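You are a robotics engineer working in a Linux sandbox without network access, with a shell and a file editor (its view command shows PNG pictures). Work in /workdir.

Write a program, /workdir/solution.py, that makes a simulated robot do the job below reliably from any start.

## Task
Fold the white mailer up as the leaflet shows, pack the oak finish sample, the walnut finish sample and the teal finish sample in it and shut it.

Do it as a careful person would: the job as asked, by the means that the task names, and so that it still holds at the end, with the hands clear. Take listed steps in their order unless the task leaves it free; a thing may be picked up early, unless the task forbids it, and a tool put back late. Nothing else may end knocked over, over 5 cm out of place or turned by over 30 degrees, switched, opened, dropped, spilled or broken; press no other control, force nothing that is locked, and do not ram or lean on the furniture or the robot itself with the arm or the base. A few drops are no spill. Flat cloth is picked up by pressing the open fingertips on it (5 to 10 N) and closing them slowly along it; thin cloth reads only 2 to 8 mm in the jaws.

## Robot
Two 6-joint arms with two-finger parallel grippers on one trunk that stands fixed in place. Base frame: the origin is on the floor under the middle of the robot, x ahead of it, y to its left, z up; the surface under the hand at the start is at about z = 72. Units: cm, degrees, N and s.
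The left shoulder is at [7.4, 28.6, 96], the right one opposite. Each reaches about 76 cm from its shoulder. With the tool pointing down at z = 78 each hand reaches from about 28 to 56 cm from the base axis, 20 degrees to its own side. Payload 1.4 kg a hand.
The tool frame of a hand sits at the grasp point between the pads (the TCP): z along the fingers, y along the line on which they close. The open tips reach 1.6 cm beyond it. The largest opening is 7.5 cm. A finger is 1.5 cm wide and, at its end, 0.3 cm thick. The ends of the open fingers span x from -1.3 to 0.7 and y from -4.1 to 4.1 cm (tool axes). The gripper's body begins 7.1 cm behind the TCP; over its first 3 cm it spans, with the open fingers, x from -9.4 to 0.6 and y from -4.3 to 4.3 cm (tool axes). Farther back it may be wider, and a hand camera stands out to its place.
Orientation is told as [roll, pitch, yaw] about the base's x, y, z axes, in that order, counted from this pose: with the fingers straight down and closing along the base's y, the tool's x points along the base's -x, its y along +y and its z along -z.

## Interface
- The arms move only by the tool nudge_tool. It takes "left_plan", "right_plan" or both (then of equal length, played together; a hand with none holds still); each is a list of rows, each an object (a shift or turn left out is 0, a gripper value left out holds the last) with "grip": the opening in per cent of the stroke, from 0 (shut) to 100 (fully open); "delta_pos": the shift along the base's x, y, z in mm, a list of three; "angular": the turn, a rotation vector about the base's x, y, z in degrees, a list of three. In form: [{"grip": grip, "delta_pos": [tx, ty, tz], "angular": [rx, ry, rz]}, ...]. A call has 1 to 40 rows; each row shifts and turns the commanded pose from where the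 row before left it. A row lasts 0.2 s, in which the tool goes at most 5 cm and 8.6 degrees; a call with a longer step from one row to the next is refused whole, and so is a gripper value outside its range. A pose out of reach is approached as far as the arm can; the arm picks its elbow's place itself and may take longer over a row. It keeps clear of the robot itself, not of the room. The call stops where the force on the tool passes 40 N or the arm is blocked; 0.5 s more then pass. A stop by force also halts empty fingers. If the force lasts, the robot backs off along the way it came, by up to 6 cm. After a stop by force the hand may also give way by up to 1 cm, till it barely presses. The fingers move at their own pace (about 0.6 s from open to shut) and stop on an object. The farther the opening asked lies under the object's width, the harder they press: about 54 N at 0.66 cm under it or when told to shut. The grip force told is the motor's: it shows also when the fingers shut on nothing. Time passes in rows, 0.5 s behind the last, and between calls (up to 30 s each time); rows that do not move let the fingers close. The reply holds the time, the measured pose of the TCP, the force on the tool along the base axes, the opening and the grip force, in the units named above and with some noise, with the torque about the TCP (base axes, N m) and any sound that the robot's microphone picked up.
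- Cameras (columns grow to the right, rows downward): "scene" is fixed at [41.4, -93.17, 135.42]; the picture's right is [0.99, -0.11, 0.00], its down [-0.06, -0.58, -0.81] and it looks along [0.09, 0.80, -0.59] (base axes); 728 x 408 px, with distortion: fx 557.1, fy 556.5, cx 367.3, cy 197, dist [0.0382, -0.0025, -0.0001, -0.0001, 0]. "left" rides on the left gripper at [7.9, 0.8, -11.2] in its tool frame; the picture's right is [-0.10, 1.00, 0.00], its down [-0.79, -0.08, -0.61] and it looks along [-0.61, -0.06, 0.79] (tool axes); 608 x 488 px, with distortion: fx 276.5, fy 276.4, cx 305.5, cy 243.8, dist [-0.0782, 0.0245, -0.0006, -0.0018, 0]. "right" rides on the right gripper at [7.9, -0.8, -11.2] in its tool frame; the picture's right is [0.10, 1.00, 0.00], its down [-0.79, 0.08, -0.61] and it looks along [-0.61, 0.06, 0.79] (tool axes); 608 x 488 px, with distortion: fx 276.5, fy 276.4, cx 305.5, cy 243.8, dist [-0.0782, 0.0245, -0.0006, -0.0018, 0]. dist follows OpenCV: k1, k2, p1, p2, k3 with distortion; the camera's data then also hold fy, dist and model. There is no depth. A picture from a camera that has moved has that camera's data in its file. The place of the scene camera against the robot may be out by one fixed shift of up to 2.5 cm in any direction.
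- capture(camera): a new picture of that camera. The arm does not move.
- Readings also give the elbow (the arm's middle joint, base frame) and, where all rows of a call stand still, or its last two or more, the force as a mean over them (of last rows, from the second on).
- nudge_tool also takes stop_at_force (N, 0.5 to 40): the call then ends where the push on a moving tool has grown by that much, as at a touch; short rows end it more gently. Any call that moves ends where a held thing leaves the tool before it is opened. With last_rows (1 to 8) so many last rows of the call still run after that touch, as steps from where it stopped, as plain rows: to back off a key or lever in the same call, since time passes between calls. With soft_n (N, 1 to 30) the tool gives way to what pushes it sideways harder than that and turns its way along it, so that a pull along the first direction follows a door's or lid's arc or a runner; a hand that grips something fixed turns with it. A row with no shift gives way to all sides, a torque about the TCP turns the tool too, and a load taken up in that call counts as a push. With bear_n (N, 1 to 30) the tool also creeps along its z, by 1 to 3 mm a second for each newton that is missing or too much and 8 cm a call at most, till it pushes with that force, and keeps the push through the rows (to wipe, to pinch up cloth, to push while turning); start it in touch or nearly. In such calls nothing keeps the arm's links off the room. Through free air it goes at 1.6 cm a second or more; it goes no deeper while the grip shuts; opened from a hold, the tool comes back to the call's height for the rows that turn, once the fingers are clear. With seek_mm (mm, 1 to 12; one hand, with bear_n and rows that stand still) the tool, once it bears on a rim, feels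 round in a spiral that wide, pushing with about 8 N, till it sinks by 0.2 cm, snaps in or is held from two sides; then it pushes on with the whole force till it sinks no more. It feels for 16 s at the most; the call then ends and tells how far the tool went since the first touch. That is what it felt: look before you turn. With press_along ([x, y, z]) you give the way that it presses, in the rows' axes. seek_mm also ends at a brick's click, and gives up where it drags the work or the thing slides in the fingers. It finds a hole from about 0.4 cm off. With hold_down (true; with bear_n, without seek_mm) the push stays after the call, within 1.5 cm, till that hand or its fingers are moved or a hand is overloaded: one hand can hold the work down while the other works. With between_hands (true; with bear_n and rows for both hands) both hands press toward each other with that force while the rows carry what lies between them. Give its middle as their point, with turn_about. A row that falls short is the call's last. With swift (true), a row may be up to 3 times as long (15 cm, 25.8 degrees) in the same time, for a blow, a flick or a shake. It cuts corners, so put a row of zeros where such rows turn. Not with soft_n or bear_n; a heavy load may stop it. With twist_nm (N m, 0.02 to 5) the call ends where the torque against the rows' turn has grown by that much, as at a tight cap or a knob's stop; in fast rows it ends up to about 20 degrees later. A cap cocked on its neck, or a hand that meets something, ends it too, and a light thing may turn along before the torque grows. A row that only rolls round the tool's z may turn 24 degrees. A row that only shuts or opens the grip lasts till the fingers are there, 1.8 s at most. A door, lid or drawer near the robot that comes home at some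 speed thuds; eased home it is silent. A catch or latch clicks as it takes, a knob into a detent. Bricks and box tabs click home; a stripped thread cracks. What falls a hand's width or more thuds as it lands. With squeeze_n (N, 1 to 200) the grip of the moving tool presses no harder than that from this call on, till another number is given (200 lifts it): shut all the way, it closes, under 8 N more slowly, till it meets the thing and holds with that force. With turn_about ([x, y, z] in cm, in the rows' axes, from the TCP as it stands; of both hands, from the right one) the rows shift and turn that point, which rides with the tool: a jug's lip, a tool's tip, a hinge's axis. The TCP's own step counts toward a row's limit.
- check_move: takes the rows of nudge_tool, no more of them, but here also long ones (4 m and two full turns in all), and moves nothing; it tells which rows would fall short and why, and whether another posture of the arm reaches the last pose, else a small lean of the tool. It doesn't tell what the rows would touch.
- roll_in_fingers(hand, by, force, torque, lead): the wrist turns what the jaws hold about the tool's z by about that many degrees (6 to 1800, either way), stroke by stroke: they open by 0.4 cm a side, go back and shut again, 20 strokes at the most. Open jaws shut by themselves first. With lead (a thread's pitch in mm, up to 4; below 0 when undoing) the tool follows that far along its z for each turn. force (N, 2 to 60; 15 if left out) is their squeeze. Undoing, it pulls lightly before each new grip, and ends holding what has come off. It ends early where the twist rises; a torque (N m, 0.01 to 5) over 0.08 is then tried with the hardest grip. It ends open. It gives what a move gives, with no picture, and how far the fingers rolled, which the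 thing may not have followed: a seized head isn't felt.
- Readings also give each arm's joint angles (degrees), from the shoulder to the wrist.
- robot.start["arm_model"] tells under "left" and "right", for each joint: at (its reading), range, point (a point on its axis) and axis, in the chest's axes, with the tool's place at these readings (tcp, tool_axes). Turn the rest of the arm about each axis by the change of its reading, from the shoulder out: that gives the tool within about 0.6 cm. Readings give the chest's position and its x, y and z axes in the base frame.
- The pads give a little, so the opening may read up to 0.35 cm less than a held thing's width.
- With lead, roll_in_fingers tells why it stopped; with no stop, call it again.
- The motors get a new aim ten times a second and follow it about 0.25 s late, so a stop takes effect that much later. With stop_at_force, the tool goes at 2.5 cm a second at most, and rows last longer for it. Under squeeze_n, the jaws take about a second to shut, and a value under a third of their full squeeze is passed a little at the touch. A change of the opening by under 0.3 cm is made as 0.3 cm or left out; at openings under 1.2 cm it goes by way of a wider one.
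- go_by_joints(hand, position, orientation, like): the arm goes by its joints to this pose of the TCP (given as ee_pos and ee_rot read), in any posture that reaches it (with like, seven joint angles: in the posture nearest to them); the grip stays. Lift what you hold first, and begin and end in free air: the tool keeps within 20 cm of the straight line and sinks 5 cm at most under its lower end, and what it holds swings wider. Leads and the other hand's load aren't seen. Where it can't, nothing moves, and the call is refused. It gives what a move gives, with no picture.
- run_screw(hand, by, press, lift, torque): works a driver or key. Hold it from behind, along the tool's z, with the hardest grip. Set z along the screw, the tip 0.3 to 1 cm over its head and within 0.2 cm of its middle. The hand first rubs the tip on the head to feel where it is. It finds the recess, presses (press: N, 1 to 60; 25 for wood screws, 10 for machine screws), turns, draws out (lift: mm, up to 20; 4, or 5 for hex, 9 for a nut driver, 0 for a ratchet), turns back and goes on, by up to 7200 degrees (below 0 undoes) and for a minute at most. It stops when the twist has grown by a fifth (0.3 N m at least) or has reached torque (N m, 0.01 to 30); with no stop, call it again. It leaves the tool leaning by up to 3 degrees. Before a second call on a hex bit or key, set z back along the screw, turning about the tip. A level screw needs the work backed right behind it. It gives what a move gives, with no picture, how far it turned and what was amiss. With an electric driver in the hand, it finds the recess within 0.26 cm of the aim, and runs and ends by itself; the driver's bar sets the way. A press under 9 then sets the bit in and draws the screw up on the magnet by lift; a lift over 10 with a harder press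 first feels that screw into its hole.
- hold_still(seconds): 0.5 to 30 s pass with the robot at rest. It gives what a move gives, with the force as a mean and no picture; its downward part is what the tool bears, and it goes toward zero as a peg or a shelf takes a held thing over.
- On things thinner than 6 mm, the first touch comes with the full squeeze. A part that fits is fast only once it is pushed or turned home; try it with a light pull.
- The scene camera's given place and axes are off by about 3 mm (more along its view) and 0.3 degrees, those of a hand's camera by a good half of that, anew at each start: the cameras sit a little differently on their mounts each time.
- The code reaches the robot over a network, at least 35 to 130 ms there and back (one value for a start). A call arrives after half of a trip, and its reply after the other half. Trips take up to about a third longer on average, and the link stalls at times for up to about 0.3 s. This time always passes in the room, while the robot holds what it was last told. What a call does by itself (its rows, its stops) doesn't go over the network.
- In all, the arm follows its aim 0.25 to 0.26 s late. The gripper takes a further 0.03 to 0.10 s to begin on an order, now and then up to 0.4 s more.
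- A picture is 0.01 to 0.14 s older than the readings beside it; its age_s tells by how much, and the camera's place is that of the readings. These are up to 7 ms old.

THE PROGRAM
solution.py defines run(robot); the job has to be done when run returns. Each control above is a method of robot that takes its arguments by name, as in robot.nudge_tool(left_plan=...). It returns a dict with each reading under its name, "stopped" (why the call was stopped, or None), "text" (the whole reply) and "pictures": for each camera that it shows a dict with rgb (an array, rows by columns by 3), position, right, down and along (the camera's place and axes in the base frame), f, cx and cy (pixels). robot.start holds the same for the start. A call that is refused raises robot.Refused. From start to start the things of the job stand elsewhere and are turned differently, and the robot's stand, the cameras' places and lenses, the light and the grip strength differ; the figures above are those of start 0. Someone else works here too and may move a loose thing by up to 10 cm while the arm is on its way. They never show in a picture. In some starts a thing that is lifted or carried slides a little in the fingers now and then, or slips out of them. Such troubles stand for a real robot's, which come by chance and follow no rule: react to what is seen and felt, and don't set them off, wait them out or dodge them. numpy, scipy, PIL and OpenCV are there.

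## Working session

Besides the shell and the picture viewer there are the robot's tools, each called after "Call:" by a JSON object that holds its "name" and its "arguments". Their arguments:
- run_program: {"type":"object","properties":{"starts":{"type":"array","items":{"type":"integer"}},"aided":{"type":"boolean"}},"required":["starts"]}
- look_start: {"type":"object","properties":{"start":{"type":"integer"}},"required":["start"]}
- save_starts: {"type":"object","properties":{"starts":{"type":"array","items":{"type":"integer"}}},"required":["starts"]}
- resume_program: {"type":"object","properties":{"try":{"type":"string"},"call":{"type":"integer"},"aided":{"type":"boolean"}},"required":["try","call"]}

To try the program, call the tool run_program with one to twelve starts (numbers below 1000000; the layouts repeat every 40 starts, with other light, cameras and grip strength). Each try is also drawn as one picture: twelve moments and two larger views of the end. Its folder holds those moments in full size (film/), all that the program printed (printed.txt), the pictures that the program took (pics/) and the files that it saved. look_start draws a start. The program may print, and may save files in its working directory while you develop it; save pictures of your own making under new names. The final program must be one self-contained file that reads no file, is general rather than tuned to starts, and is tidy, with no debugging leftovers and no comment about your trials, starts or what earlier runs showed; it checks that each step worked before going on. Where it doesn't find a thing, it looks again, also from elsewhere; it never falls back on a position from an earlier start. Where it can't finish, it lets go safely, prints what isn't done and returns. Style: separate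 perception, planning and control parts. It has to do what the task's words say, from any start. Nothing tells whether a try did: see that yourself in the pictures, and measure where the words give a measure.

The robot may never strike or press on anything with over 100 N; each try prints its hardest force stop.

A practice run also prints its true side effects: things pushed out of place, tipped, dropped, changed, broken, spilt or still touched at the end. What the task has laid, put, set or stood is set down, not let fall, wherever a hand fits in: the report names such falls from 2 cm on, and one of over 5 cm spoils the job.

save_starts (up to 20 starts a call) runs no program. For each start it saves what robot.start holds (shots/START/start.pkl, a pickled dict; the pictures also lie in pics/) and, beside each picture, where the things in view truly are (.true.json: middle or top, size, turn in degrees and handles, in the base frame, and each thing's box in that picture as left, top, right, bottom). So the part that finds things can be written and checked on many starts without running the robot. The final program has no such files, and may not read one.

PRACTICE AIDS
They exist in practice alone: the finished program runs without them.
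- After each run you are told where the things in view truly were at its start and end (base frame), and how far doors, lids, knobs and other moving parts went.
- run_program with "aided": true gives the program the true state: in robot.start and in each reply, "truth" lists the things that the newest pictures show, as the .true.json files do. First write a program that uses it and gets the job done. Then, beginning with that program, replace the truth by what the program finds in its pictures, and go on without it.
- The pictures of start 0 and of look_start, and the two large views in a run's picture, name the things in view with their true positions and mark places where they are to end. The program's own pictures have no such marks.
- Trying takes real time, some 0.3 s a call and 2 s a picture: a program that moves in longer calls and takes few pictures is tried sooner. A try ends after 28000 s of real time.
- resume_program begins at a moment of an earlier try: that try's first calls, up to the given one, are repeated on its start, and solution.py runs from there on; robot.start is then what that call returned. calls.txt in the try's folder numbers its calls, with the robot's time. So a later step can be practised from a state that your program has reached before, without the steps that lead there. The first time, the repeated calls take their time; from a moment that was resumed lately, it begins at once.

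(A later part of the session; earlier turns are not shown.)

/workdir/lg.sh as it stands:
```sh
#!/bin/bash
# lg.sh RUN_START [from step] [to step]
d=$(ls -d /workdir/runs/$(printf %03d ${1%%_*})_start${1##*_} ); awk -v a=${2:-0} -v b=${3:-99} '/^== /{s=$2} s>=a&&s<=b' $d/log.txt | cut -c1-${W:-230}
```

```bash
cd /workdir && sed -n '/# ---- shutting/,/def stages/p' src_bak_h/f_job.py; echo ------; sed -n '/# ---- shutting/,/def stages/p' src_bak_i/f_job.py
```

```text
    # ---- shutting

    def shut_lid(self):
        """The left hand draws the lid down by its fold while the right guides the tuck flap in."""
        hands, arc = self.hands, Arc(vec(5.65, 0, 6.65), Z, -X)
        flat, slant = level_hand(LEFT, 35, 52), leaning(55, -116, -95)
        lower = -np.sign(flat[2, 1])

        def lid(a, push=2, bear=0):
            hook = spot_at(vec(0.65, 0.8 * lower, -0.6), arc.point(a, 11.15) + Y, flat)
            top = spot_at(vec(0.3, 0.25 * lower, 1.6), arc.point(a, 9.2, 0.15), flat)
            shift = ramp(a, (46, 58), (0, 1)) * (top.pose - hook.pose)[:3, 3]
            return hook.shifted(shift).pressing(push * arc.normal(a) - bear * arc.along(a))

        def tuck(a, fold, force, radius=4.4, behind=0.15):
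            flap = Arc(arc.point(a, 11) - 1.5 * Y, arc.along(a), arc.normal(a))
            return tip_at(flap.point(fold, radius, behind), slant).pressing(force * flap.normal(fold))

        def front(x, z):
            return tip_at(vec(x, -1.5, z), slant)

        hands.move({RIGHT: [tip_at(vec(-6, -12, 16), leaning(45, -120, 150)), tip_at(vec(-7, -10, 12), leaning(55, -116, -150)),
                            tip_at(vec(-8, -8, 9), slant)]}, squeeze_n=200)
        self.let_go(LEFT)
        hands.move({LEFT: [tip_at(vec(-3, 14, 15), level_hand(LEFT, 45, 50)), lid(0, 0).shifted((-4, 6, 5)),
                           lid(0, 0).shifted(2.5 * Z)], RIGHT: [front(-8, 7), front(-7.5, 4), front(-6.2, 3.7)]})
        hands.move({LEFT: lid(0, 0, 2)}, step=1, wait=1)
        hands.move({LEFT: [lid(a, 2, ramp(a, (15, 45), (2, 0.5))) for a in range(5, 46, 5)]}, step=1)
        rest = self.tracker.angles["tuck"]
        hands.move({RIGHT: [front(-8.5, 5), front(-10, 9), tuck(45, rest, 0, 8.3), tuck(45, rest, 0, 7, 2), tuck(45, rest, 0, 4.6, 1.8)],
                    LEFT: [lid(45, 1.5), lid(47, 1.5)]}, step=1.8)
        force, folds = 3, np.linspace(rest, 116, 5)
        hands.move({RIGHT: [tuck(45, fold, push) for fold, push in zip(folds, np.linspace(0.5, force, 5))]}, step=1, wait=1)
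        for a, fold in ((47, 116), (47, 116), (47, 116), (53, 116), (59, 113), (65, 107)):
            aimed = hands.aimed(RIGHT)
            force = np.clip(force + 2.2 * (aimed.point - hands.tip(RIGHT)) @ unit(aimed.force), 1, 8)
            hands.move({LEFT: lid(a, 3), RIGHT: tuck(a, fold, force, ramp(a, (47, 65), (4.4, 3.7)))}, step=1, wait=1)
        hands.move({RIGHT: [tuck(65, 100, 0, 3.4, 1), front(-9, 10), front(-11, 11).shifted(-4 * Y)]}, step=1.5)
        hands.move({LEFT: [lid(a) for a in (72, 78, 84, 90)]}, step=1, wait=1)
        for force in (6, 12):
            hands.move({LEFT: lid(90, force)}, step=0.7, wait=2)
        hands.dwell(15)
        hands.move({LEFT: [lid(90, 0), lid(90, 0).shifted((0, 3, 9))]}, step=1.5)
        hands.move({RIGHT: [tip_at(vec(-8, -12, 16), leaning(45, -116, -150)), overview(RIGHT)], LEFT: overview(LEFT)}, wait=1)
        self.folded({"lid": 90, "tuck": 90}, 0.6, 3)
        self.see(LEFT, loose={"lid": 3}, others=AJAR)
        self.require("lid", 85)

    def stages(self):
------
    # ---- shutting

    def shut_lid(self):
        hands = self.hands
        if self.tracker.angles["lid"] < 62:
            self.lower_lid()
            self.guide_tuck()
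        else:
            hands.move({LEFT: [on_lid(self.tracker.angles["lid"], 9, 0).shifted(z * Z) for z in (7, 1.5)]})
        angles = np.linspace(self.tracker.angles["lid"], 90, 5)
        hands.move({LEFT: [on_lid(a, 9, 2) for a in angles]}, step=1, wait=1)
        for force in (6, 12):
            hands.move({LEFT: on_lid(90, 9, force)}, step=0.7, wait=2)
        hands.dwell(15)
        hands.move({LEFT: [on_lid(90, 9, 0), on_lid(90, 9, 0).shifted((0, 3, 9))]}, step=1.5)
        hands.move({LEFT: overview(LEFT)})
        hands.unwind(RIGHT, overview(RIGHT))
        self.folded({"lid": 90, "tuck": 90}, 0.6, 3)
        self.see(RIGHT, loose={"lid": 3}, others=AJAR)
        self.require("lid", 85)

    def lower_lid(self):
        """The left hand draws the lid half down by its fold while the right stops the mailer at its front.
        It then bears near the hinge, where it takes force enough to hold the mailer in place as well."""
        hands, start, flat = self.hands, self.tracker.angles["lid"], level_hand(LEFT, 35, 52)

        def hook(a, push, bear):
            target = spot_at(vec(0.65, -0.8 * np.sign(flat[2, 1]), -0.6), LID.point(a, 11.15) + Y, flat)
            return target.pressing(push * LID.normal(a) - bear * LID.along(a))

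        hands.unwind(RIGHT, at_front(-10, 11).shifted(-8 * Y))
        if self.holder:
            self.let_go(LEFT)
        above = hook(start, 0, 0)
        hands.move({LEFT: [tip_at(vec(-3, 15, 18), level_hand(LEFT, 45, 50)), above.shifted((-3, 6, 5)), above.shifted(2.5 * Z)],
                    RIGHT: [at_front(-9, 6), at_front(-7.5, 4), at_front(-6.2, 3.7)]})
        hands.move({LEFT: hook(start, 0, 2)}, step=1, wait=1)
        hands.move({LEFT: [hook(a, 2, ramp(a, (15, 45), (2, 0.5))) for a in np.linspace(start, 45, 10)[1:]]}, step=1)
        hands.move({LEFT: [on_lid(47, 9, 1.5), on_lid(48, 5.2, 3)]}, step=1, turn=6, wait=1)
        self.folded({"lid": 48}, 0.5, 2)

    def guide_tuck(self):
        """The right hand bends the tuck flap back till it has passed behind the front wall."""
        hands, rest = self.hands, self.tracker.angles["tuck"]

        def tuck(a, fold, force, radius=4.2, behind=0.15):
            flap = Arc(LID.point(a, 11) - 1.5 * Y, LID.along(a), LID.normal(a))
            return at_front(*flap.point(fold, radius, behind)[::2]).pressing(force * flap.normal(fold))

        def adapted(s, force):
            aimed = hands.aimed(s)
            return np.clip(force + 2.2 * (apply(aimed.pose, TIP) - hands.tip(s)) @ unit(aimed.force), 1, 8)

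        self.see(RIGHT, [[at_front(-8.5, 5), at_front(-11, 11).shifted(-2 * Y)]], loose={"lid": 5, "tuck": 4})
        lag = np.clip(48 - self.tracker.angles["lid"], -8, 8)
        hands.move({RIGHT: [tuck(48, rest, 0, 8.3), tuck(48, rest, 0, 7, 2), tuck(48, rest, 0, 4.4, 1.8)],
                    LEFT: on_lid(48 + lag, 5.2, 3)}, step=1.8)
        left, right, folds = 3.5, 3, np.linspace(rest, 116, 5)
        hands.move({RIGHT: [tuck(48, fold, push) for fold, push in zip(folds, np.linspace(0.5, right, 5))]}, step=1, wait=1)
        for a, fold in ((48, 116), (49, 116), (54, 116), (60, 113), (66, 107)):
            left, right = max(adapted(LEFT, left), 3), adapted(RIGHT, right)
            hands.move({LEFT: on_lid(a + lag, 5.2, left), RIGHT: tuck(a, fold, right, ramp(a, (48, 66), (4.2, 3.8)))},
                       step=1, wait=1)
        hands.move({LEFT: on_lid(68, 8, 3), RIGHT: tuck(68, 104, right / 2, 3.4)}, step=1, wait=1)
        hands.move({RIGHT: [tuck(68, 100, 0, 3.2, 1), at_front(-9, 10), at_front(-11, 11).shifted(-4 * Y)]}, step=1.5)
        self.folded({"lid": 70, "tuck": 102})

    def stages(self):
```

```bash
cd /workdir && for s in 51 60 53; do echo "--- $s"; W=170 ./lg.sh 89_$s 2 3 | sed -n '/inside\|stand_bac:11[5-9]/,$p' | head -24; done
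```

```text
--- 51
98#68 stand_bac:1150 L[10.5 0.2 8.4]l55 R[-13.9 -3.6 11.8]l10
99#69 stand_bac:1151 L[10.5 0.2 2.]l55
102#70 stand_bac:1151 L[10.6 0.1 0.5]l55
103#71 lift_edge:1184 R[-9.2 -4.4 2.1]l11 o7.4
104#72 lift_edge:1185 R[-9.3 -4.4 0.7]l11e[0.2 -0.1 0.5] o7.4
106#73 lift_edge:1186 R[-8.5 -4.1 0.6]l11 o7.5 L[10.4 0.1 0.5]l54
109#74 lift_edge:1188 R[-0.9 -4.3 11.8]l18e[3. 0. -0.8] o7.4 bw=2 tilt2
110#75 lift_edge:1190 R[-5.2 -4.1 12.8]l9e[-1.2 0.2 0.3] o7.4 L[10.6 0.1 0.5]l54 tilt2
112#76 lift_edge:1192 R[-14.2 -3.2 13.]l9e[-0.2 0.3 -1.] o7.4 tilt2
LOOK 23 right share 0.94 score 75 [40.4 10.9 81.8] B[0.1 -0.1 0.2] tilt2 base 2/?
114#78 lift_edge:1184 R[-9.5 -3.2 3.]l15e[-0. 0.1 0.8] o7.4 tilt2
115#79 lift_edge:1185 R[-9.4 -3.4 1.2]l15e[0.1 -0.1 0.8] o7.4 tilt2
117#80 lift_edge:1186 R[-8.6 -3.1 1.]l14 o7.5 L[10.5 -0. 0.5]l54
120#81 lift_edge:1188 R[-2.1 -3.3 12.7]l17e[1.8 -0. -0.2] o7.5 bw=46 fw=6 B[1.9 0. 0.2] tilt46
122#82 lift_edge:1190 R[-5.1 -3.2 13.5]l12e[-1.1 0.1 0.7] o7.4 L[10.5 -0. 0.5]l54 bw=12 fw=1 B[0.2 -0.1 0.2] tilt13
123#83 lift_edge:1192 R[-14. -3.6 14.2]l10 o7.4 tilt13
LOOK 24 right share 0.94 score 74 [40.3 10.9 81.8] B[0.2 -0.1 0.2] tilt13 base 13/? bw 0/12
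126#85 stand_bac:1153 R[-10.8 -3.7 1.5]l43e[-0.1 -0.2 0.6] tilt13
129#86 stand_bac:1155 R[2. -3.7 11.5]l46e[-0.8 -0.2 -0.] bw=73 B[4.2 -0.1 0.2] tilt74
130#87 stand_bac:1156 R[5.3 -3.5 12.7]l48e[0.5 0. 1.2] bw=88 B[5.7 -0. 0.2] tilt89
131#88 stand_bac:1156 R[7.5 -3.5 11.1]l46e[0.1 -0. 1.] bw=100 B[6.8 -0.1 0.2] tilt100
132#89 stand_bac:1156 R[9.6 -3.5 10.5]l46e[0.5 -0. 1.4] bw=111 B[7.8 -0. 0.2] tilt111
133#90 stand_bac:1156 R[11.4 -3.6 9.7]l45e[0.9 -0.1 1.9] bw=121 B[8.7 0. 0.2] tilt121
134#91 stand_bac:1156 R[12.1 -3.6 8.3]l43e[0.7 -0.1 1.5] bw=128 B[9.3 0. 0.2] tilt129
--- 60
81#58 stand_bac:1150 L[10.2 0. 8.3]l55 R[-14. -3.5 12.2]l10
82#59 stand_bac:1151 L[10.3 0.1 1.9]l55
85#60 stand_bac:1151 L[10.4 0.1 0.4]l55
87#61 lift_edge:1184 R[-9.4 -4.5 2.3]l10 o7.5
88#62 lift_edge:1185 R[-9.3 -4.6 0.7]l10e[0.1 -0.3 0.5] o7.5
90#63 lift_edge:1186 R[-8.5 -4.3 0.5]l10 o7.5 L[10.3 0. 0.4]l55
92#64 lift_edge:1188 R[-0.9 -4.3 12.1]l18e[2.9 -0. -0.5] o7.5 bw=4 tilt4
94#65 lift_edge:1190 R[-5.1 -4.3 12.8]l11e[-1.1 0. 0.3] o7.5 L[10.3 0.1 0.4]l55 tilt4
95#66 lift_edge:1192 R[-14. -3.6 13.9]l10 o7.5 tilt4
LOOK 19 right share 0.94 score 75 [39. 13.8 80.2] B[0. 0.2 -0.1] tilt4 base 3/?
97#68 lift_edge:1184 R[-9.5 -3.7 2.7]l14e[0. -0.4 0.5] o7.5 tilt4
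98#69 lift_edge:1185 R[-9.4 -3.6 0.9]l14e[0.1 -0.3 0.5] o7.5 tilt4
100#70 lift_edge:1186 R[-8.3 -3.2 0.8]l14 o7.5 L[10.3 0.1 0.4]l55 tilt3
103#71 lift_edge:1188 R[-1.8 -3.4 12.4]l18e[2.1 -0.1 -0.5] o7.5 bw=47 fw=6 B[1.8 0.2 -0.1] tilt47
104#72 lift_edge:1190 R[-5. -3.4 13.1]l12e[-1. -0.1 0.3] o7.5 L[10.4 0.1 0.4]l55 bw=12 fw=1 B[0.1 0.2 -0.1] tilt13
105#73 lift_edge:1192 R[-14. -3.6 13.9]l10 o7.5 tilt13
LOOK 20 right share 0.94 score 74 [39. 13.9 80.4] B[0. 0.2 -0.2] tilt13 base 13/? bw 0/12
108#75 stand_bac:1153 R[-10.7 -3.7 1.4]l42 tilt13
111#76 stand_bac:1155 R[0.1 -3.4 9.5]l42e[-2.7 0.1 -2.] bw=62 fw=4 B[2.9 0.2 0.4] tilt62
112#77 stand_bac:1156 R[4.2 -3.5 10.9]l45e[-0.7 -0. -0.6] bw=82 fw=1 B[5. 0. 0.9] tilt83
113#78 stand_bac:1156 R[6.4 -3.5 11.2]l45 bw=92 lid=2 B[6.1 0.1 0.9] tilt94
113#79 stand_bac:1156 R[8.8 -3.4 10.8]l44 bw=104 B[7.3 0.1 0.9] tilt106
114#80 stand_bac:1156 R[10.9 -3.5 9.9]l44e[0.3 0. 0.6] bw=117 B[8.4 0.2 0.9] tilt118
115#81 stand_bac:1156 R[12.7 -3.5 8.8]l46e[0.6 0. 1.] bw=128 B[9.3 0.1 0.9] tilt128
--- 53
65#46 stand_bac:1150 L[10.1 -0.1 8.2]l55 R[-13.7 -3.4 12.3]l10
66#47 stand_bac:1151 L[10.3 0.1 2.]l55
69#48 stand_bac:1151 L[10.3 -0. 0.5]l54
70#49 lift_edge:1184 R[-9.1 -4.4 2.3]l10 o7.5
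71#50 lift_edge:1185 R[-9.1 -4.4 0.6]l11 o7.5
73#51 lift_edge:1186 R[-8.6 -4.1 0.6]l10 o7.5 L[10.2 -0. 0.5]l55
76#52 lift_edge:1188 R[-0.4 -4.6 12.8]l17e[3.5 -0.3 0.2] o7.5 bw=4 tilt4
77#53 lift_edge:1190 R[-4.9 -4.3 12.6]l8e[-1. -0. 0.1] o7.5 L[10.4 -0. 0.5]l55 tilt4
79#54 lift_edge:1192 R[-14. -3.5 13.8]l10 o7.5 tilt4
LOOK 16 right share 0.92 score 74 [40. 10.8 74.4] B[0.1 -0. -0.1] tilt4 base 4/?
80#56 lift_edge:1184 R[-9.6 -3.4 2.6]l14 o7.5 tilt4
82#57 lift_edge:1185 R[-9.5 -3.3 0.8]l14 o7.5 tilt4
84#58 lift_edge:1186 R[-8.4 -3.2 0.9]l14 o7.5 L[10.3 -0.1 0.5]l55 tilt4
86#59 lift_edge:1188 R[-1.7 -3.5 12.7]l18e[2.2 -0.1 -0.2] o7.5 bw=48 fw=6 B[1.9 -0. 0.7] tilt48
88#60 lift_edge:1190 R[-4.9 -3.2 13.]l12e[-0.8 0.1 0.2] o7.5 L[10.4 -0.1 0.5]l55 bw=13 fw=1 B[0.3 0. 0.7] tilt14
89#61 lift_edge:1192 R[-13.9 -3.7 14.1]l10 o7.5 tilt14
LOOK 17 right share 0.91 score 69 [40.1 10.8 74.5] B[0.3 0.1 0.6] tilt14 base 14/? bw 0/13
92#63 stand_bac:1153 R[-10.7 -3.2 1.2]l42 tilt14
95#64 stand_bac:1155 R[2.1 -3.2 11.1]l46e[-0.8 0.3 -0.5] bw=73 B[4.1 0. 0.4] tilt74
96#65 stand_bac:1156 R[5.6 -3.3 12.8]l48e[0.7 0.2 1.3] bw=90 B[5.8 0.1 0.4] tilt91
97#66 stand_bac:1156 R[7.8 -3.3 10.8]l46e[0.2 0.2 0.8] bw=102 B[6.9 0.1 0.4] tilt102
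98#67 stand_bac:1156 R[10. -3.4 10.3]l45e[0.5 0.1 1.3] bw=113 B[8. 0.1 0.4] tilt114
98#68 stand_bac:1156 R[11.6 -3.3 9.4]l45e[0.8 0.2 1.7] bw=123 B[8.9 0.1 0.4] tilt123
99#69 stand_bac:1156 R[12.1 -3.2 8.]l43e[0.6 0.3 1.3] bw=129 B[9.3 0.1 0.4] tilt130
```

```bash
cd /workdir && for s in 51 60 53 43 49 40; do echo "--- $s"; W=175 ./lg.sh 89_$s 2 4 | grep -v "lift_edge:118[456]\|stand_bac:115[0-6]\|lift_edge:1192" | head -15; done
```

```text
--- 51
== 2 stand_back_wall call 67
109#74 lift_edge:1188 R[-0.9 -4.3 11.8]l18e[3. 0. -0.8] o7.4 bw=2 tilt2
110#75 lift_edge:1190 R[-5.2 -4.1 12.8]l9e[-1.2 0.2 0.3] o7.4 L[10.6 0.1 0.5]l54 tilt2
LOOK 23 right share 0.94 score 75 [40.4 10.9 81.8] B[0.1 -0.1 0.2] tilt2 base 2/?
120#81 lift_edge:1188 R[-2.1 -3.3 12.7]l17e[1.8 -0. -0.2] o7.5 bw=46 fw=6 B[1.9 0. 0.2] tilt46
122#82 lift_edge:1190 R[-5.1 -3.2 13.5]l12e[-1.1 0.1 0.7] o7.4 L[10.5 -0. 0.5]l54 bw=12 fw=1 B[0.2 -0.1 0.2] tilt13
LOOK 24 right share 0.94 score 74 [40.3 10.9 81.8] B[0.2 -0.1 0.2] tilt13 base 13/? bw 0/12
144#94 stand_bac:1158 R[0.6 -3.7 11.8]l49 bw=76 B[4.4 -0. 0.2] tilt77
147#95 stand_bac:1159 L[6. 0.1 13.]l50 bw=73 B[4.1 -0.1 0.2] tilt73
152#96 stand_bac:1161 L[0. 0. 1.5]l23e[-0.4 0. 0.8] R[-10.8 -3.3 1.4]l42 bw=62 B[0.5 -0. 0.2] tilt10
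154#97 stand_bac:1163 L[0.8 -0.1 0.4]l22 B[1.1 -0. 0.8]
== 3 fold_front_wall call 97
LOOK 25 right share 0.88 score 32 [40.1 11.2 83.5] B[0.9 -0.3 -1.] bw 62/62 fw 9/0
156#99 fold_fron:1213 R[-9.9 -3.8 1.8]l43e[0.3 -0.3 1.]
157#100 fold_fron:1214 R[-7.6 -4.4 6.3]l46e[2.3 -0.9 3.5]
--- 60
== 2 stand_back_wall call 57
92#64 lift_edge:1188 R[-0.9 -4.3 12.1]l18e[2.9 -0. -0.5] o7.5 bw=4 tilt4
94#65 lift_edge:1190 R[-5.1 -4.3 12.8]l11e[-1.1 0. 0.3] o7.5 L[10.3 0.1 0.4]l55 tilt4
LOOK 19 right share 0.94 score 75 [39. 13.8 80.2] B[0. 0.2 -0.1] tilt4 base 3/?
103#71 lift_edge:1188 R[-1.8 -3.4 12.4]l18e[2.1 -0.1 -0.5] o7.5 bw=47 fw=6 B[1.8 0.2 -0.1] tilt47
104#72 lift_edge:1190 R[-5. -3.4 13.1]l12e[-1. -0.1 0.3] o7.5 L[10.4 0.1 0.4]l55 bw=12 fw=1 B[0.1 0.2 -0.1] tilt13
LOOK 20 right share 0.94 score 74 [39. 13.9 80.4] B[0. 0.2 -0.2] tilt13 base 13/? bw 0/12
124#83 stand_bac:1158 R[0.6 -3.6 11.6]l49 bw=78 B[4.6 0.1 0.9] tilt79
127#84 stand_bac:1159 L[5.9 -0.1 12.9]l50 bw=75 B[4.3 0. 0.9] tilt75
132#85 stand_bac:1161 L[0. -0.1 1.3]l23e[-0.4 -0.1 0.5] R[-10.7 -3.5 1.1]l42 bw=60 lid=0 B[0.6 -0.3 -2.6] tilt8
134#86 stand_bac:1163 L[0.7 -0.2 0.4]l23 fw=10 B[1.2 -0.4 -2.]
== 3 fold_front_wall call 86
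LOOK 21 right share 0.93 score 25 [39.4 14.5 79.3] B[0.5 -0.1 -1.] bw 62/60 fw 12/10
136#88 fold_fron:1213 R[-9.8 -3.9 1.5]l43e[0.4 -0.4 0.7] fw=1
137#89 fold_fron:1214 R[-7.2 -4.6 6.6]l47e[2.8 -1.1 3.8]
--- 53
== 2 stand_back_wall call 45
76#52 lift_edge:1188 R[-0.4 -4.6 12.8]l17e[3.5 -0.3 0.2] o7.5 bw=4 tilt4
77#53 lift_edge:1190 R[-4.9 -4.3 12.6]l8e[-1. -0. 0.1] o7.5 L[10.4 -0. 0.5]l55 tilt4
LOOK 16 right share 0.92 score 74 [40. 10.8 74.4] B[0.1 -0. -0.1] tilt4 base 4/?
86#59 lift_edge:1188 R[-1.7 -3.5 12.7]l18e[2.2 -0.1 -0.2] o7.5 bw=48 fw=6 B[1.9 -0. 0.7] tilt48
88#60 lift_edge:1190 R[-4.9 -3.2 13.]l12e[-0.8 0.1 0.2] o7.5 L[10.4 -0.1 0.5]l55 bw=13 fw=1 B[0.3 0. 0.7] tilt14
LOOK 17 right share 0.91 score 69 [40.1 10.8 74.5] B[0.3 0.1 0.6] tilt14 base 14/? bw 0/13
108#71 stand_bac:1158 R[0.6 -3.4 11.7]l49 bw=76 B[4.4 0.1 0.4] tilt76
111#72 stand_bac:1159 L[5.8 -0.2 13.]l50 bw=72 B[4. 0.1 0.4] tilt72
116#73 stand_bac:1161 L[-0.1 -0.4 1.6]l23e[-0.5 -0.4 0.8] R[-10.7 -3.1 1.1]l42 bw=61 B[0.6 0.1 -0.1] tilt9
118#74 stand_bac:1163 L[0.7 -0.3 0.5]l22 fw=8 B[1.3 0.2 0.6]
== 3 fold_front_wall call 74
LOOK 18 right share 0.93 score 27 [40. 11.5 75.1] B[0.5 -0.1 -0.] bw 62/62 fw 11/8
120#76 fold_fron:1213 R[-9.8 -3.7 1.5]l43e[0.4 -0.2 0.7] fw=0
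121#77 fold_fron:1214 R[-7. -4.4 6.3]l48e[2.9 -0.9 3.5]
--- 43
== 2 stand_back_wall call 47
78#54 lift_edge:1188 R[-1. -4.2 12.3]l18e[2.9 0.1 -0.3] o7.5 bw=4 tilt4
79#55 lift_edge:1190 R[-5.2 -3.9 12.5]l11e[-1.2 0.4 0.] o7.5 L[10.4 -0. 0.6]l55 tilt4
LOOK 17 right share 0.93 score 74 [42. 11.3 75.5] B[0.2 0. 0.2] tilt4 base 4/?
88#61 lift_edge:1188 R[-2. -3.5 12.2]l17e[1.9 -0.2 -0.7] o7.5 bw=46 fw=6 B[1.9 -0. 0.2] tilt46
89#62 lift_edge:1190 R[-5.2 -3.3 13.]l12e[-1.1 -0. 0.2] o7.5 L[10.3 -0.1 0.6]l55 bw=12 fw=1 B[0.3 -0. 0.2] tilt12
LOOK 18 right share 0.93 score 72 [42. 11.3 75.5] B[0.3 -0. 0.2] tilt12 base 12/? bw 0/12
110#73 stand_bac:1158 R[0.7 -3.4 11.6]l49 bw=77 B[4.5 0. 0.2] tilt77
112#74 stand_bac:1159 L[5.6 -0.2 13.1]l50 bw=73 B[4.1 0. 0.2] tilt73
117#75 stand_bac:1161 L[0.1 -0.1 1.5]l23e[-0.3 -0.1 0.7] R[-10.8 -3.4 1.2]l42 bw=62 B[0.6 -0.1 0.2] tilt8
120#76 stand_bac:1163 L[0.4 -0.2 0.6]l23e[-0.6 -0.2 0.3] fw=11
== 3 fold_front_wall call 76
LOOK 19 right share 0.93 score 28 [42. 11.9 75.2] B[0.2 -0.3 0.5] bw 62/62 fw 12/11
121#78 fold_fron:1213 R[-11.9 -3.2 -0.]l39e[-1.7 0.3 -0.8] fw=4
123#79 fold_fron:1214 R[-11. -3.3 2.5]l38e[-1.1 0.2 -0.3] fw=27 B[0.5 -0.3 1.6]
--- 49
== 2 stand_back_wall call 55
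94#62 lift_edge:1188 R[-0.5 -4.4 12.9]l17e[3.4 -0.1 0.3] o7.5
95#63 lift_edge:1190 R[-5.2 -4.3 12.6]l8e[-1.2 0. 0.1] o7.5 L[10.4 -0. 0.5]l55
LOOK 18 right share 0.95 score 94 [40. 11. 76.4] B[0.1 -0. 0.3] base 0/?
104#69 lift_edge:1188 R[-0.4 -3.3 13.4]l21e[3.5 0. 0.5] o7.5
106#70 lift_edge:1190 R[-5.1 -3.2 13.]l12e[-1.1 0.1 0.2] o7.5 L[10.4 0. 0.5]l55
LOOK 19 right share 0.94 score 89 [40. 11.2 76.5] B[0.1 0. 0.8] base 0/?
115#76 lift_edge:1188 R[-0.7 -5.4 12.8]l15e[3.2 -0.1 0.3] o7.5
116#77 lift_edge:1190 R[-5.2 -5.4 12.7]l7e[-1.3 -0.1 0.2] o7.5 L[10.4 0. 0.5]l55
LOOK 20 right share 0.95 score 93 [39.9 11.3 76.6] B[0. -0.1 0.6] base 0/?
125#83 lift_edge:1188 R[-0. -3.9 13.2]l20e[3.9 -0.1 0.4] o7.5
127#84 lift_edge:1190 R[-5. -3.8 13.]l10e[-1. -0. 0.3] o7.5 L[10.4 -0.1 0.5]l55
LOOK 21 right share 0.94 score 88 [40. 11.3 76.9] B[0.1 -0.1 0.5] base 0/?
135#90 lift_edge:1188 R[-0.9 -4.8 13.5]l22e[3. -0. 0.5] o7.5
137#91 lift_edge:1190 R[-5.2 -4.7 13.]l14e[-1.1 0.1 0.] o7.5 L[10.3 -0.1 0.5]l55
--- 40
== 2 stand_back_wall call 39
66#46 lift_edge:1188 R[-0.6 -4.4 12.5]l16e[3.3 -0.1 -0.1] o7.5 bw=2 tilt2
67#47 lift_edge:1190 R[-5.1 -4.2 12.6]l8e[-1.1 0.1 0.1] o7.5 L[10.4 0.1 0.4]l55 tilt2
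LOOK 16 right share 0.95 score 83 [40. 10.7 78.4] B[-0. -0. 0.] tilt2 base 2/?
77#53 lift_edge:1188 R[-2.6 -3.2 12.5]l16e[1.3 0.1 -0.4] o7.5 bw=44 fw=6 B[1.7 0. 0.] tilt45
78#54 lift_edge:1190 R[-5.1 -3.2 12.8]l12e[-1. 0.2 -0.] o7.5 L[10.4 0.1 0.4]l55 bw=11 fw=1 B[0.1 -0. 0.] tilt11
LOOK 17 right share 0.94 score 74 [40. 10.8 78.6] B[-0. -0. -0.1] tilt11 base 12/? bw 0/11
99#65 stand_bac:1158 R[0.6 -3.5 11.6]l49 bw=77 B[4.3 -0.1 -0.1] tilt77
102#66 stand_bac:1159 L[5.9 -0. 12.9]l50 bw=73 B[3.9 -0. -0.1] tilt73
107#67 stand_bac:1161 L[0.2 -0. 1.3]l23e[-0.2 -0. 0.5] R[-10.7 -3.2 1.]l42 bw=62 B[0.1 0. 0.4] tilt10
110#68 stand_bac:1163 L[0.8 -0.2 0.3]l22 fw=8 B[0.5 -0. 0.4]
== 3 fold_front_wall call 68
LOOK 18 right share 0.91 score 28 [40. 10.9 80.7] B[0.4 -0. -1.7] bw 61/62 fw 12/8
111#70 fold_fron:1213 R[-11.6 -2.5 -0.]l39e[-1.4 1. -0.8]
113#71 fold_fron:1214 R[-10.5 -2.8 2.6]l39e[-0.6 0.7 -0.2] fw=31
```

```bash
cd /workdir && for s in 41 52 43; do echo "--- $s"; W=190 ./lg.sh 89_$s 9 11 | grep -v "^==" | sed -n '1,26p' | cut -c1-185 | grep -v "hold_side\|let_go"; done; for s in 41 52; do W=150 ./lg.sh 89_$s 26 27 | grep "LOOK\|==\|TROUBLE"; done
```

```text
--- 41
331#179 carry:1314 R[5.6 -13.6 2.1]l48e[0.1 0.7 0.1] o0.9 B[2.5 -3.7 -0.]
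333#180 move_to_m:1498 R[3.3 -8.9 2.1]l48e[0.1 1. 0.1] o0.9 B[0. 0.6 0.5] tilt2
334#181 move_to_m:1500 L[-7. 11.9 19.1]l11 o7.5 tilt2
LOOK 25 left share 0.89 score 121 [41.4 7.8 -0.] B[0.1 -0.2 0.5] tilt2 lid -4/-0 lw -3/0
337#183 fold_ear:1347 L[8.6 11.9 2.2]l57e[-0.8 0.4 -0.6] lbe=-51 tilt2
338#184 fold_ear:1348 L[5.7 13.2 2.6]l56 lbe=-30 tilt2
340#185 fold_ear:1348 L[3.6 12.6 2.4]l57e[-0.6 -0.2 -0.4] tilt2
341#186 fold_ear:1348 L[2.5 11.4 2.5]l57 tilt2
342#187 fold_ear:1348 L[1.9 9.9 2.6]l57 tilt2
343#188 fold_ear:1348 L[1.8 8.1 2.7]l57 tilt2
344#189 fold_ear:1348 L[2.5 6.5 2.6]l57 tilt2
344#190 fold_ear:1348 L[3.3 5.6 2.9]l57 tilt2
351#192 fold_ear:1350 L[-0.3 17.8 8.7]l56 tilt2
355#193 fold_ear:1347 L[-7.8 13.4 3.]l38 tilt2
357#194 fold_ear:1348 L[-4.8 13.3 2.9]l38 lfe=24 tilt2
358#195 fold_ear:1348 L[-3.6 12.4 2.9]l39e[-0.6 -0.3 0.1] lfe=44 tilt2
358#196 fold_ear:1348 L[-1.9 11.3 3.1]l39 lfe=68 tilt2
359#197 fold_ear:1348 L[-1.3 9.4 3.1]l39 lfe=95 tilt2
360#198 fold_ear:1348 L[-1.8 7.2 3.]l39 lfe=126 tilt2
361#199 fold_ear:1348 L[-2.9 6.1 2.9]l39 lfe=150 tilt2
362#200 fold_ear:1348 L[-2.9 6.1 2.9]l39 tilt2
363#201 fold_ear:1348 L[-3. 6.1 2.9]l39e[0.4 -0.4 0.1]
370#203 fold_ear:1350 L[-0.4 17.9 8.7]l38
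372#204 fold_ears:1364 L[-7. 11.9 19.]l11 o7.5 lfe=88
LOOK 26 left share 0.92 score 136 [41.4 7.6 0.4] B[0.1 -0. 0.1] bw 90/88 lbe -32/? lfe 92/88 fw 90/89 lid -3/-0 lw -3/0
377#206 fold_ear:1347 L[8.7 11.6 2.4]l57e[-0.7 0.2 -0.4] lbe=-59
--- 52
314#162 carry:1314 R[7.3 -19.7 2.2]l49e[-0.2 0.6 -0.2] o0.9 B[4.2 -9.9 0.]
316#163 move_to_m:1498 R[3.3 -8.9 2.4]l49e[-0.1 0.8 -0.] o0.9 B[0.1 0.6 0.3]
318#164 move_to_m:1500 L[-7.4 12. 18.7]l11 o7.5
LOOK 24 left share 0.94 score 137 [41.3 7.5 -0.1] B[0.3 0. 0.4] lid -4/0 lw -2/0
321#166 fold_ear:1347 L[9.3 12.1 2.9]l56e[0. 0.5 0.1] lbe=-57
322#167 fold_ear:1348 L[5.2 13.1 2.4]l57e[-0.9 0. -0.4] lbe=-30
323#168 fold_ear:1348 L[3.7 12.7 2.5]l57
324#169 fold_ear:1348 L[2.8 11.6 2.6]l57
325#170 fold_ear:1348 L[1.9 10.1 2.8]l57
326#171 fold_ear:1348 L[1.6 8.5 2.6]l57
327#172 fold_ear:1348 L[2.3 6.9 2.8]l57
328#173 fold_ear:1348 L[3.5 5.6 3.]l57
336#175 fold_ear:1350 L[-0. 18. 8.7]l57
340#176 fold_ear:1347 L[-7.9 13.5 2.9]l39
341#177 fold_ear:1348 L[-4.9 13.3 3.]l39 lfe=20
342#178 fold_ear:1348 L[-3.6 12.6 2.9]l39e[-0.5 -0.2 0.1] lfe=42
343#179 fold_ear:1348 L[-2.4 11.2 2.9]l39e[-0.5 -0.5 0.1] lfe=67
344#180 fold_ear:1348 L[-1.6 9.2 2.8]l39e[-0.5 -0.3 0.] lfe=101
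345#181 fold_ear:1348 L[-1.9 7.1 2.7]l38 lfe=132
346#182 fold_ear:1348 L[-2.7 6.3 2.7]l38 lfe=149
347#183 fold_ear:1348 L[-2.7 6.2 2.8]l38
348#184 fold_ear:1348 L[-2.9 6.1 2.8]l39
349#185 fold_ear:1348 L[-3. 6.1 2.9]l39 lfe=150
356#187 fold_ear:1350 L[-0.2 18.1 8.7]l38
358#188 fold_ears:1364 L[-7.3 12.1 18.9]l10 o7.5
LOOK 25 left share 0.93 score 131 [41.4 7.2 0.7] B[0.1 0.1 0.2] bw 90/88 lbe -28/? lfe 89/? fw 88/88 lid -2/0 lw -3/0
--- 43
320#176 carry:1314 R[5.7 -13.5 2.3]l48e[0.2 0.6 -0.] o0.9 B[3. -4. -0.8]
322#177 move_to_m:1498 R[3.4 -8.6 2.4]l48e[0.3 0.8 0.] o0.9 B[0.5 0.6 0.1]
323#178 move_to_m:1500 L[-7.2 11.8 18.9]l11 o7.5
LOOK 26 left share 0.94 score 135 [41.7 7.6 -0.8] B[0.3 0. 0.9] lid -4/0 lw -2/0
326#180 fold_ear:1347 L[9.3 11.6 2.9]l57
328#181 fold_ear:1348 L[5.9 13.1 2.6]l57 lbe=12
329#182 fold_ear:1348 L[4.4 12.9 2.5]l56 lbe=34
330#183 fold_ear:1348 L[3.1 12.2 2.4]l57 lbe=54
331#184 fold_ear:1348 L[2.3 10.8 2.5]l57 lbe=78
332#185 fold_ear:1348 L[1.7 9.2 2.6]l57 lbe=101
333#186 fold_ear:1348 L[1.9 7.3 2.6]l57 lbe=122
334#187 fold_ear:1348 L[3.2 5.9 2.8]l57 lbe=147
334#188 fold_ear:1348 L[3.5 5.7 3.]l57 lbe=155
341#190 fold_ear:1350 L[-0.1 17.9 8.6]l57
345#191 fold_ear:1347 L[-7.6 13.2 3.1]l39
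346#192 fold_ear:1348 L[-5.1 13.1 2.9]l38e[-0.5 -0.3 0.1] lbe=89 lfe=23
348#193 fold_ear:1348 L[-3.6 12.5 2.9]l39e[-0.5 -0.5 0.1] lfe=47 B[0.5 0. -0.2]
348#194 fold_ear:1348 L[-1.5 11.3 3.1]l39 lfe=73
349#195 fold_ear:1348 L[-1.2 9.3 3.2]l39 lfe=103
350#196 fold_ear:1348 L[-1.8 7.6 3.]l39 lfe=130
351#197 fold_ear:1348 L[-2.8 6.6 3.]l38 lfe=150
352#198 fold_ear:1348 L[-3.1 6.5 2.9]l39 B[0.3 -0.1 0.9]
353#199 fold_ear:1348 L[-3.2 6.4 2.9]l38
360#201 fold_ear:1350 L[-0.1 17.9 8.8]l38
362#202 fold_ears:1364 L[-6.9 12. 19.2]l11 o7.5 lfe=89
LOOK 27 left share 0.96 score 161 [41.8 7.3 0.1] B[0.2 0.1 0.6] bw 90/88 lbe 89/? lfe 88/89 fw 89/89 lid -3/0 lw -1/0
== 26 crease_lid call 379
LOOK 48 left share 0.88 score 68 [41.3 7.4 -1.] B[0.2 0. -0.2] lid 46/? tuck 57/58
== 27 shut_lid call 390
!! TROUBLE a pose was out of reach
== 27 RECOVER call 402
LOOK 49 left share 0.80 score 76 [42.5 8.8 -2.2] B[0. -0.1 -0.8] lid 88/44 tuck 95/58
LOOK 50 right share 0.74 score 67 [42.6 8.7 -2.5] B[-0.1 0. -0.5] lid 90/44 tuck 90/58
== 26 crease_lid call 320
LOOK 41 left share 0.82 score 42 [41.2 6.8 -1.7] B[0.1 0.2 0.3] lid 47/? tuck 54/54
== 27 shut_lid call 331
!! TROUBLE a pose was out of reach
== 27 RECOVER call 343
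LOOK 42 left share 0.85 score 50 [40.8 7. -0.5] B[0. -0.1 -0.3] lid 47/46 tuck 55/55
LOOK 43 right share 0.96 score 46 [40.7 6.9 -0.6] B[0.1 0. -0.2] lid 47/46 tuck 55/55
== 26 crease_lid call 355
== 27 shut_lid call 356
!! TROUBLE a pose was out of reach
== 27 RECOVER call 368
LOOK 44 left share 0.69 score 62 [40.8 7.5 -1.2] B[0.1 0.1 0.3] lid 90/46 tuck 90/56
LOOK 45 right share 0.69 score 53 [40.8 7.4 -1.3] B[0.1 0.2 0.4] lid 90/46 tuck 90/56
```

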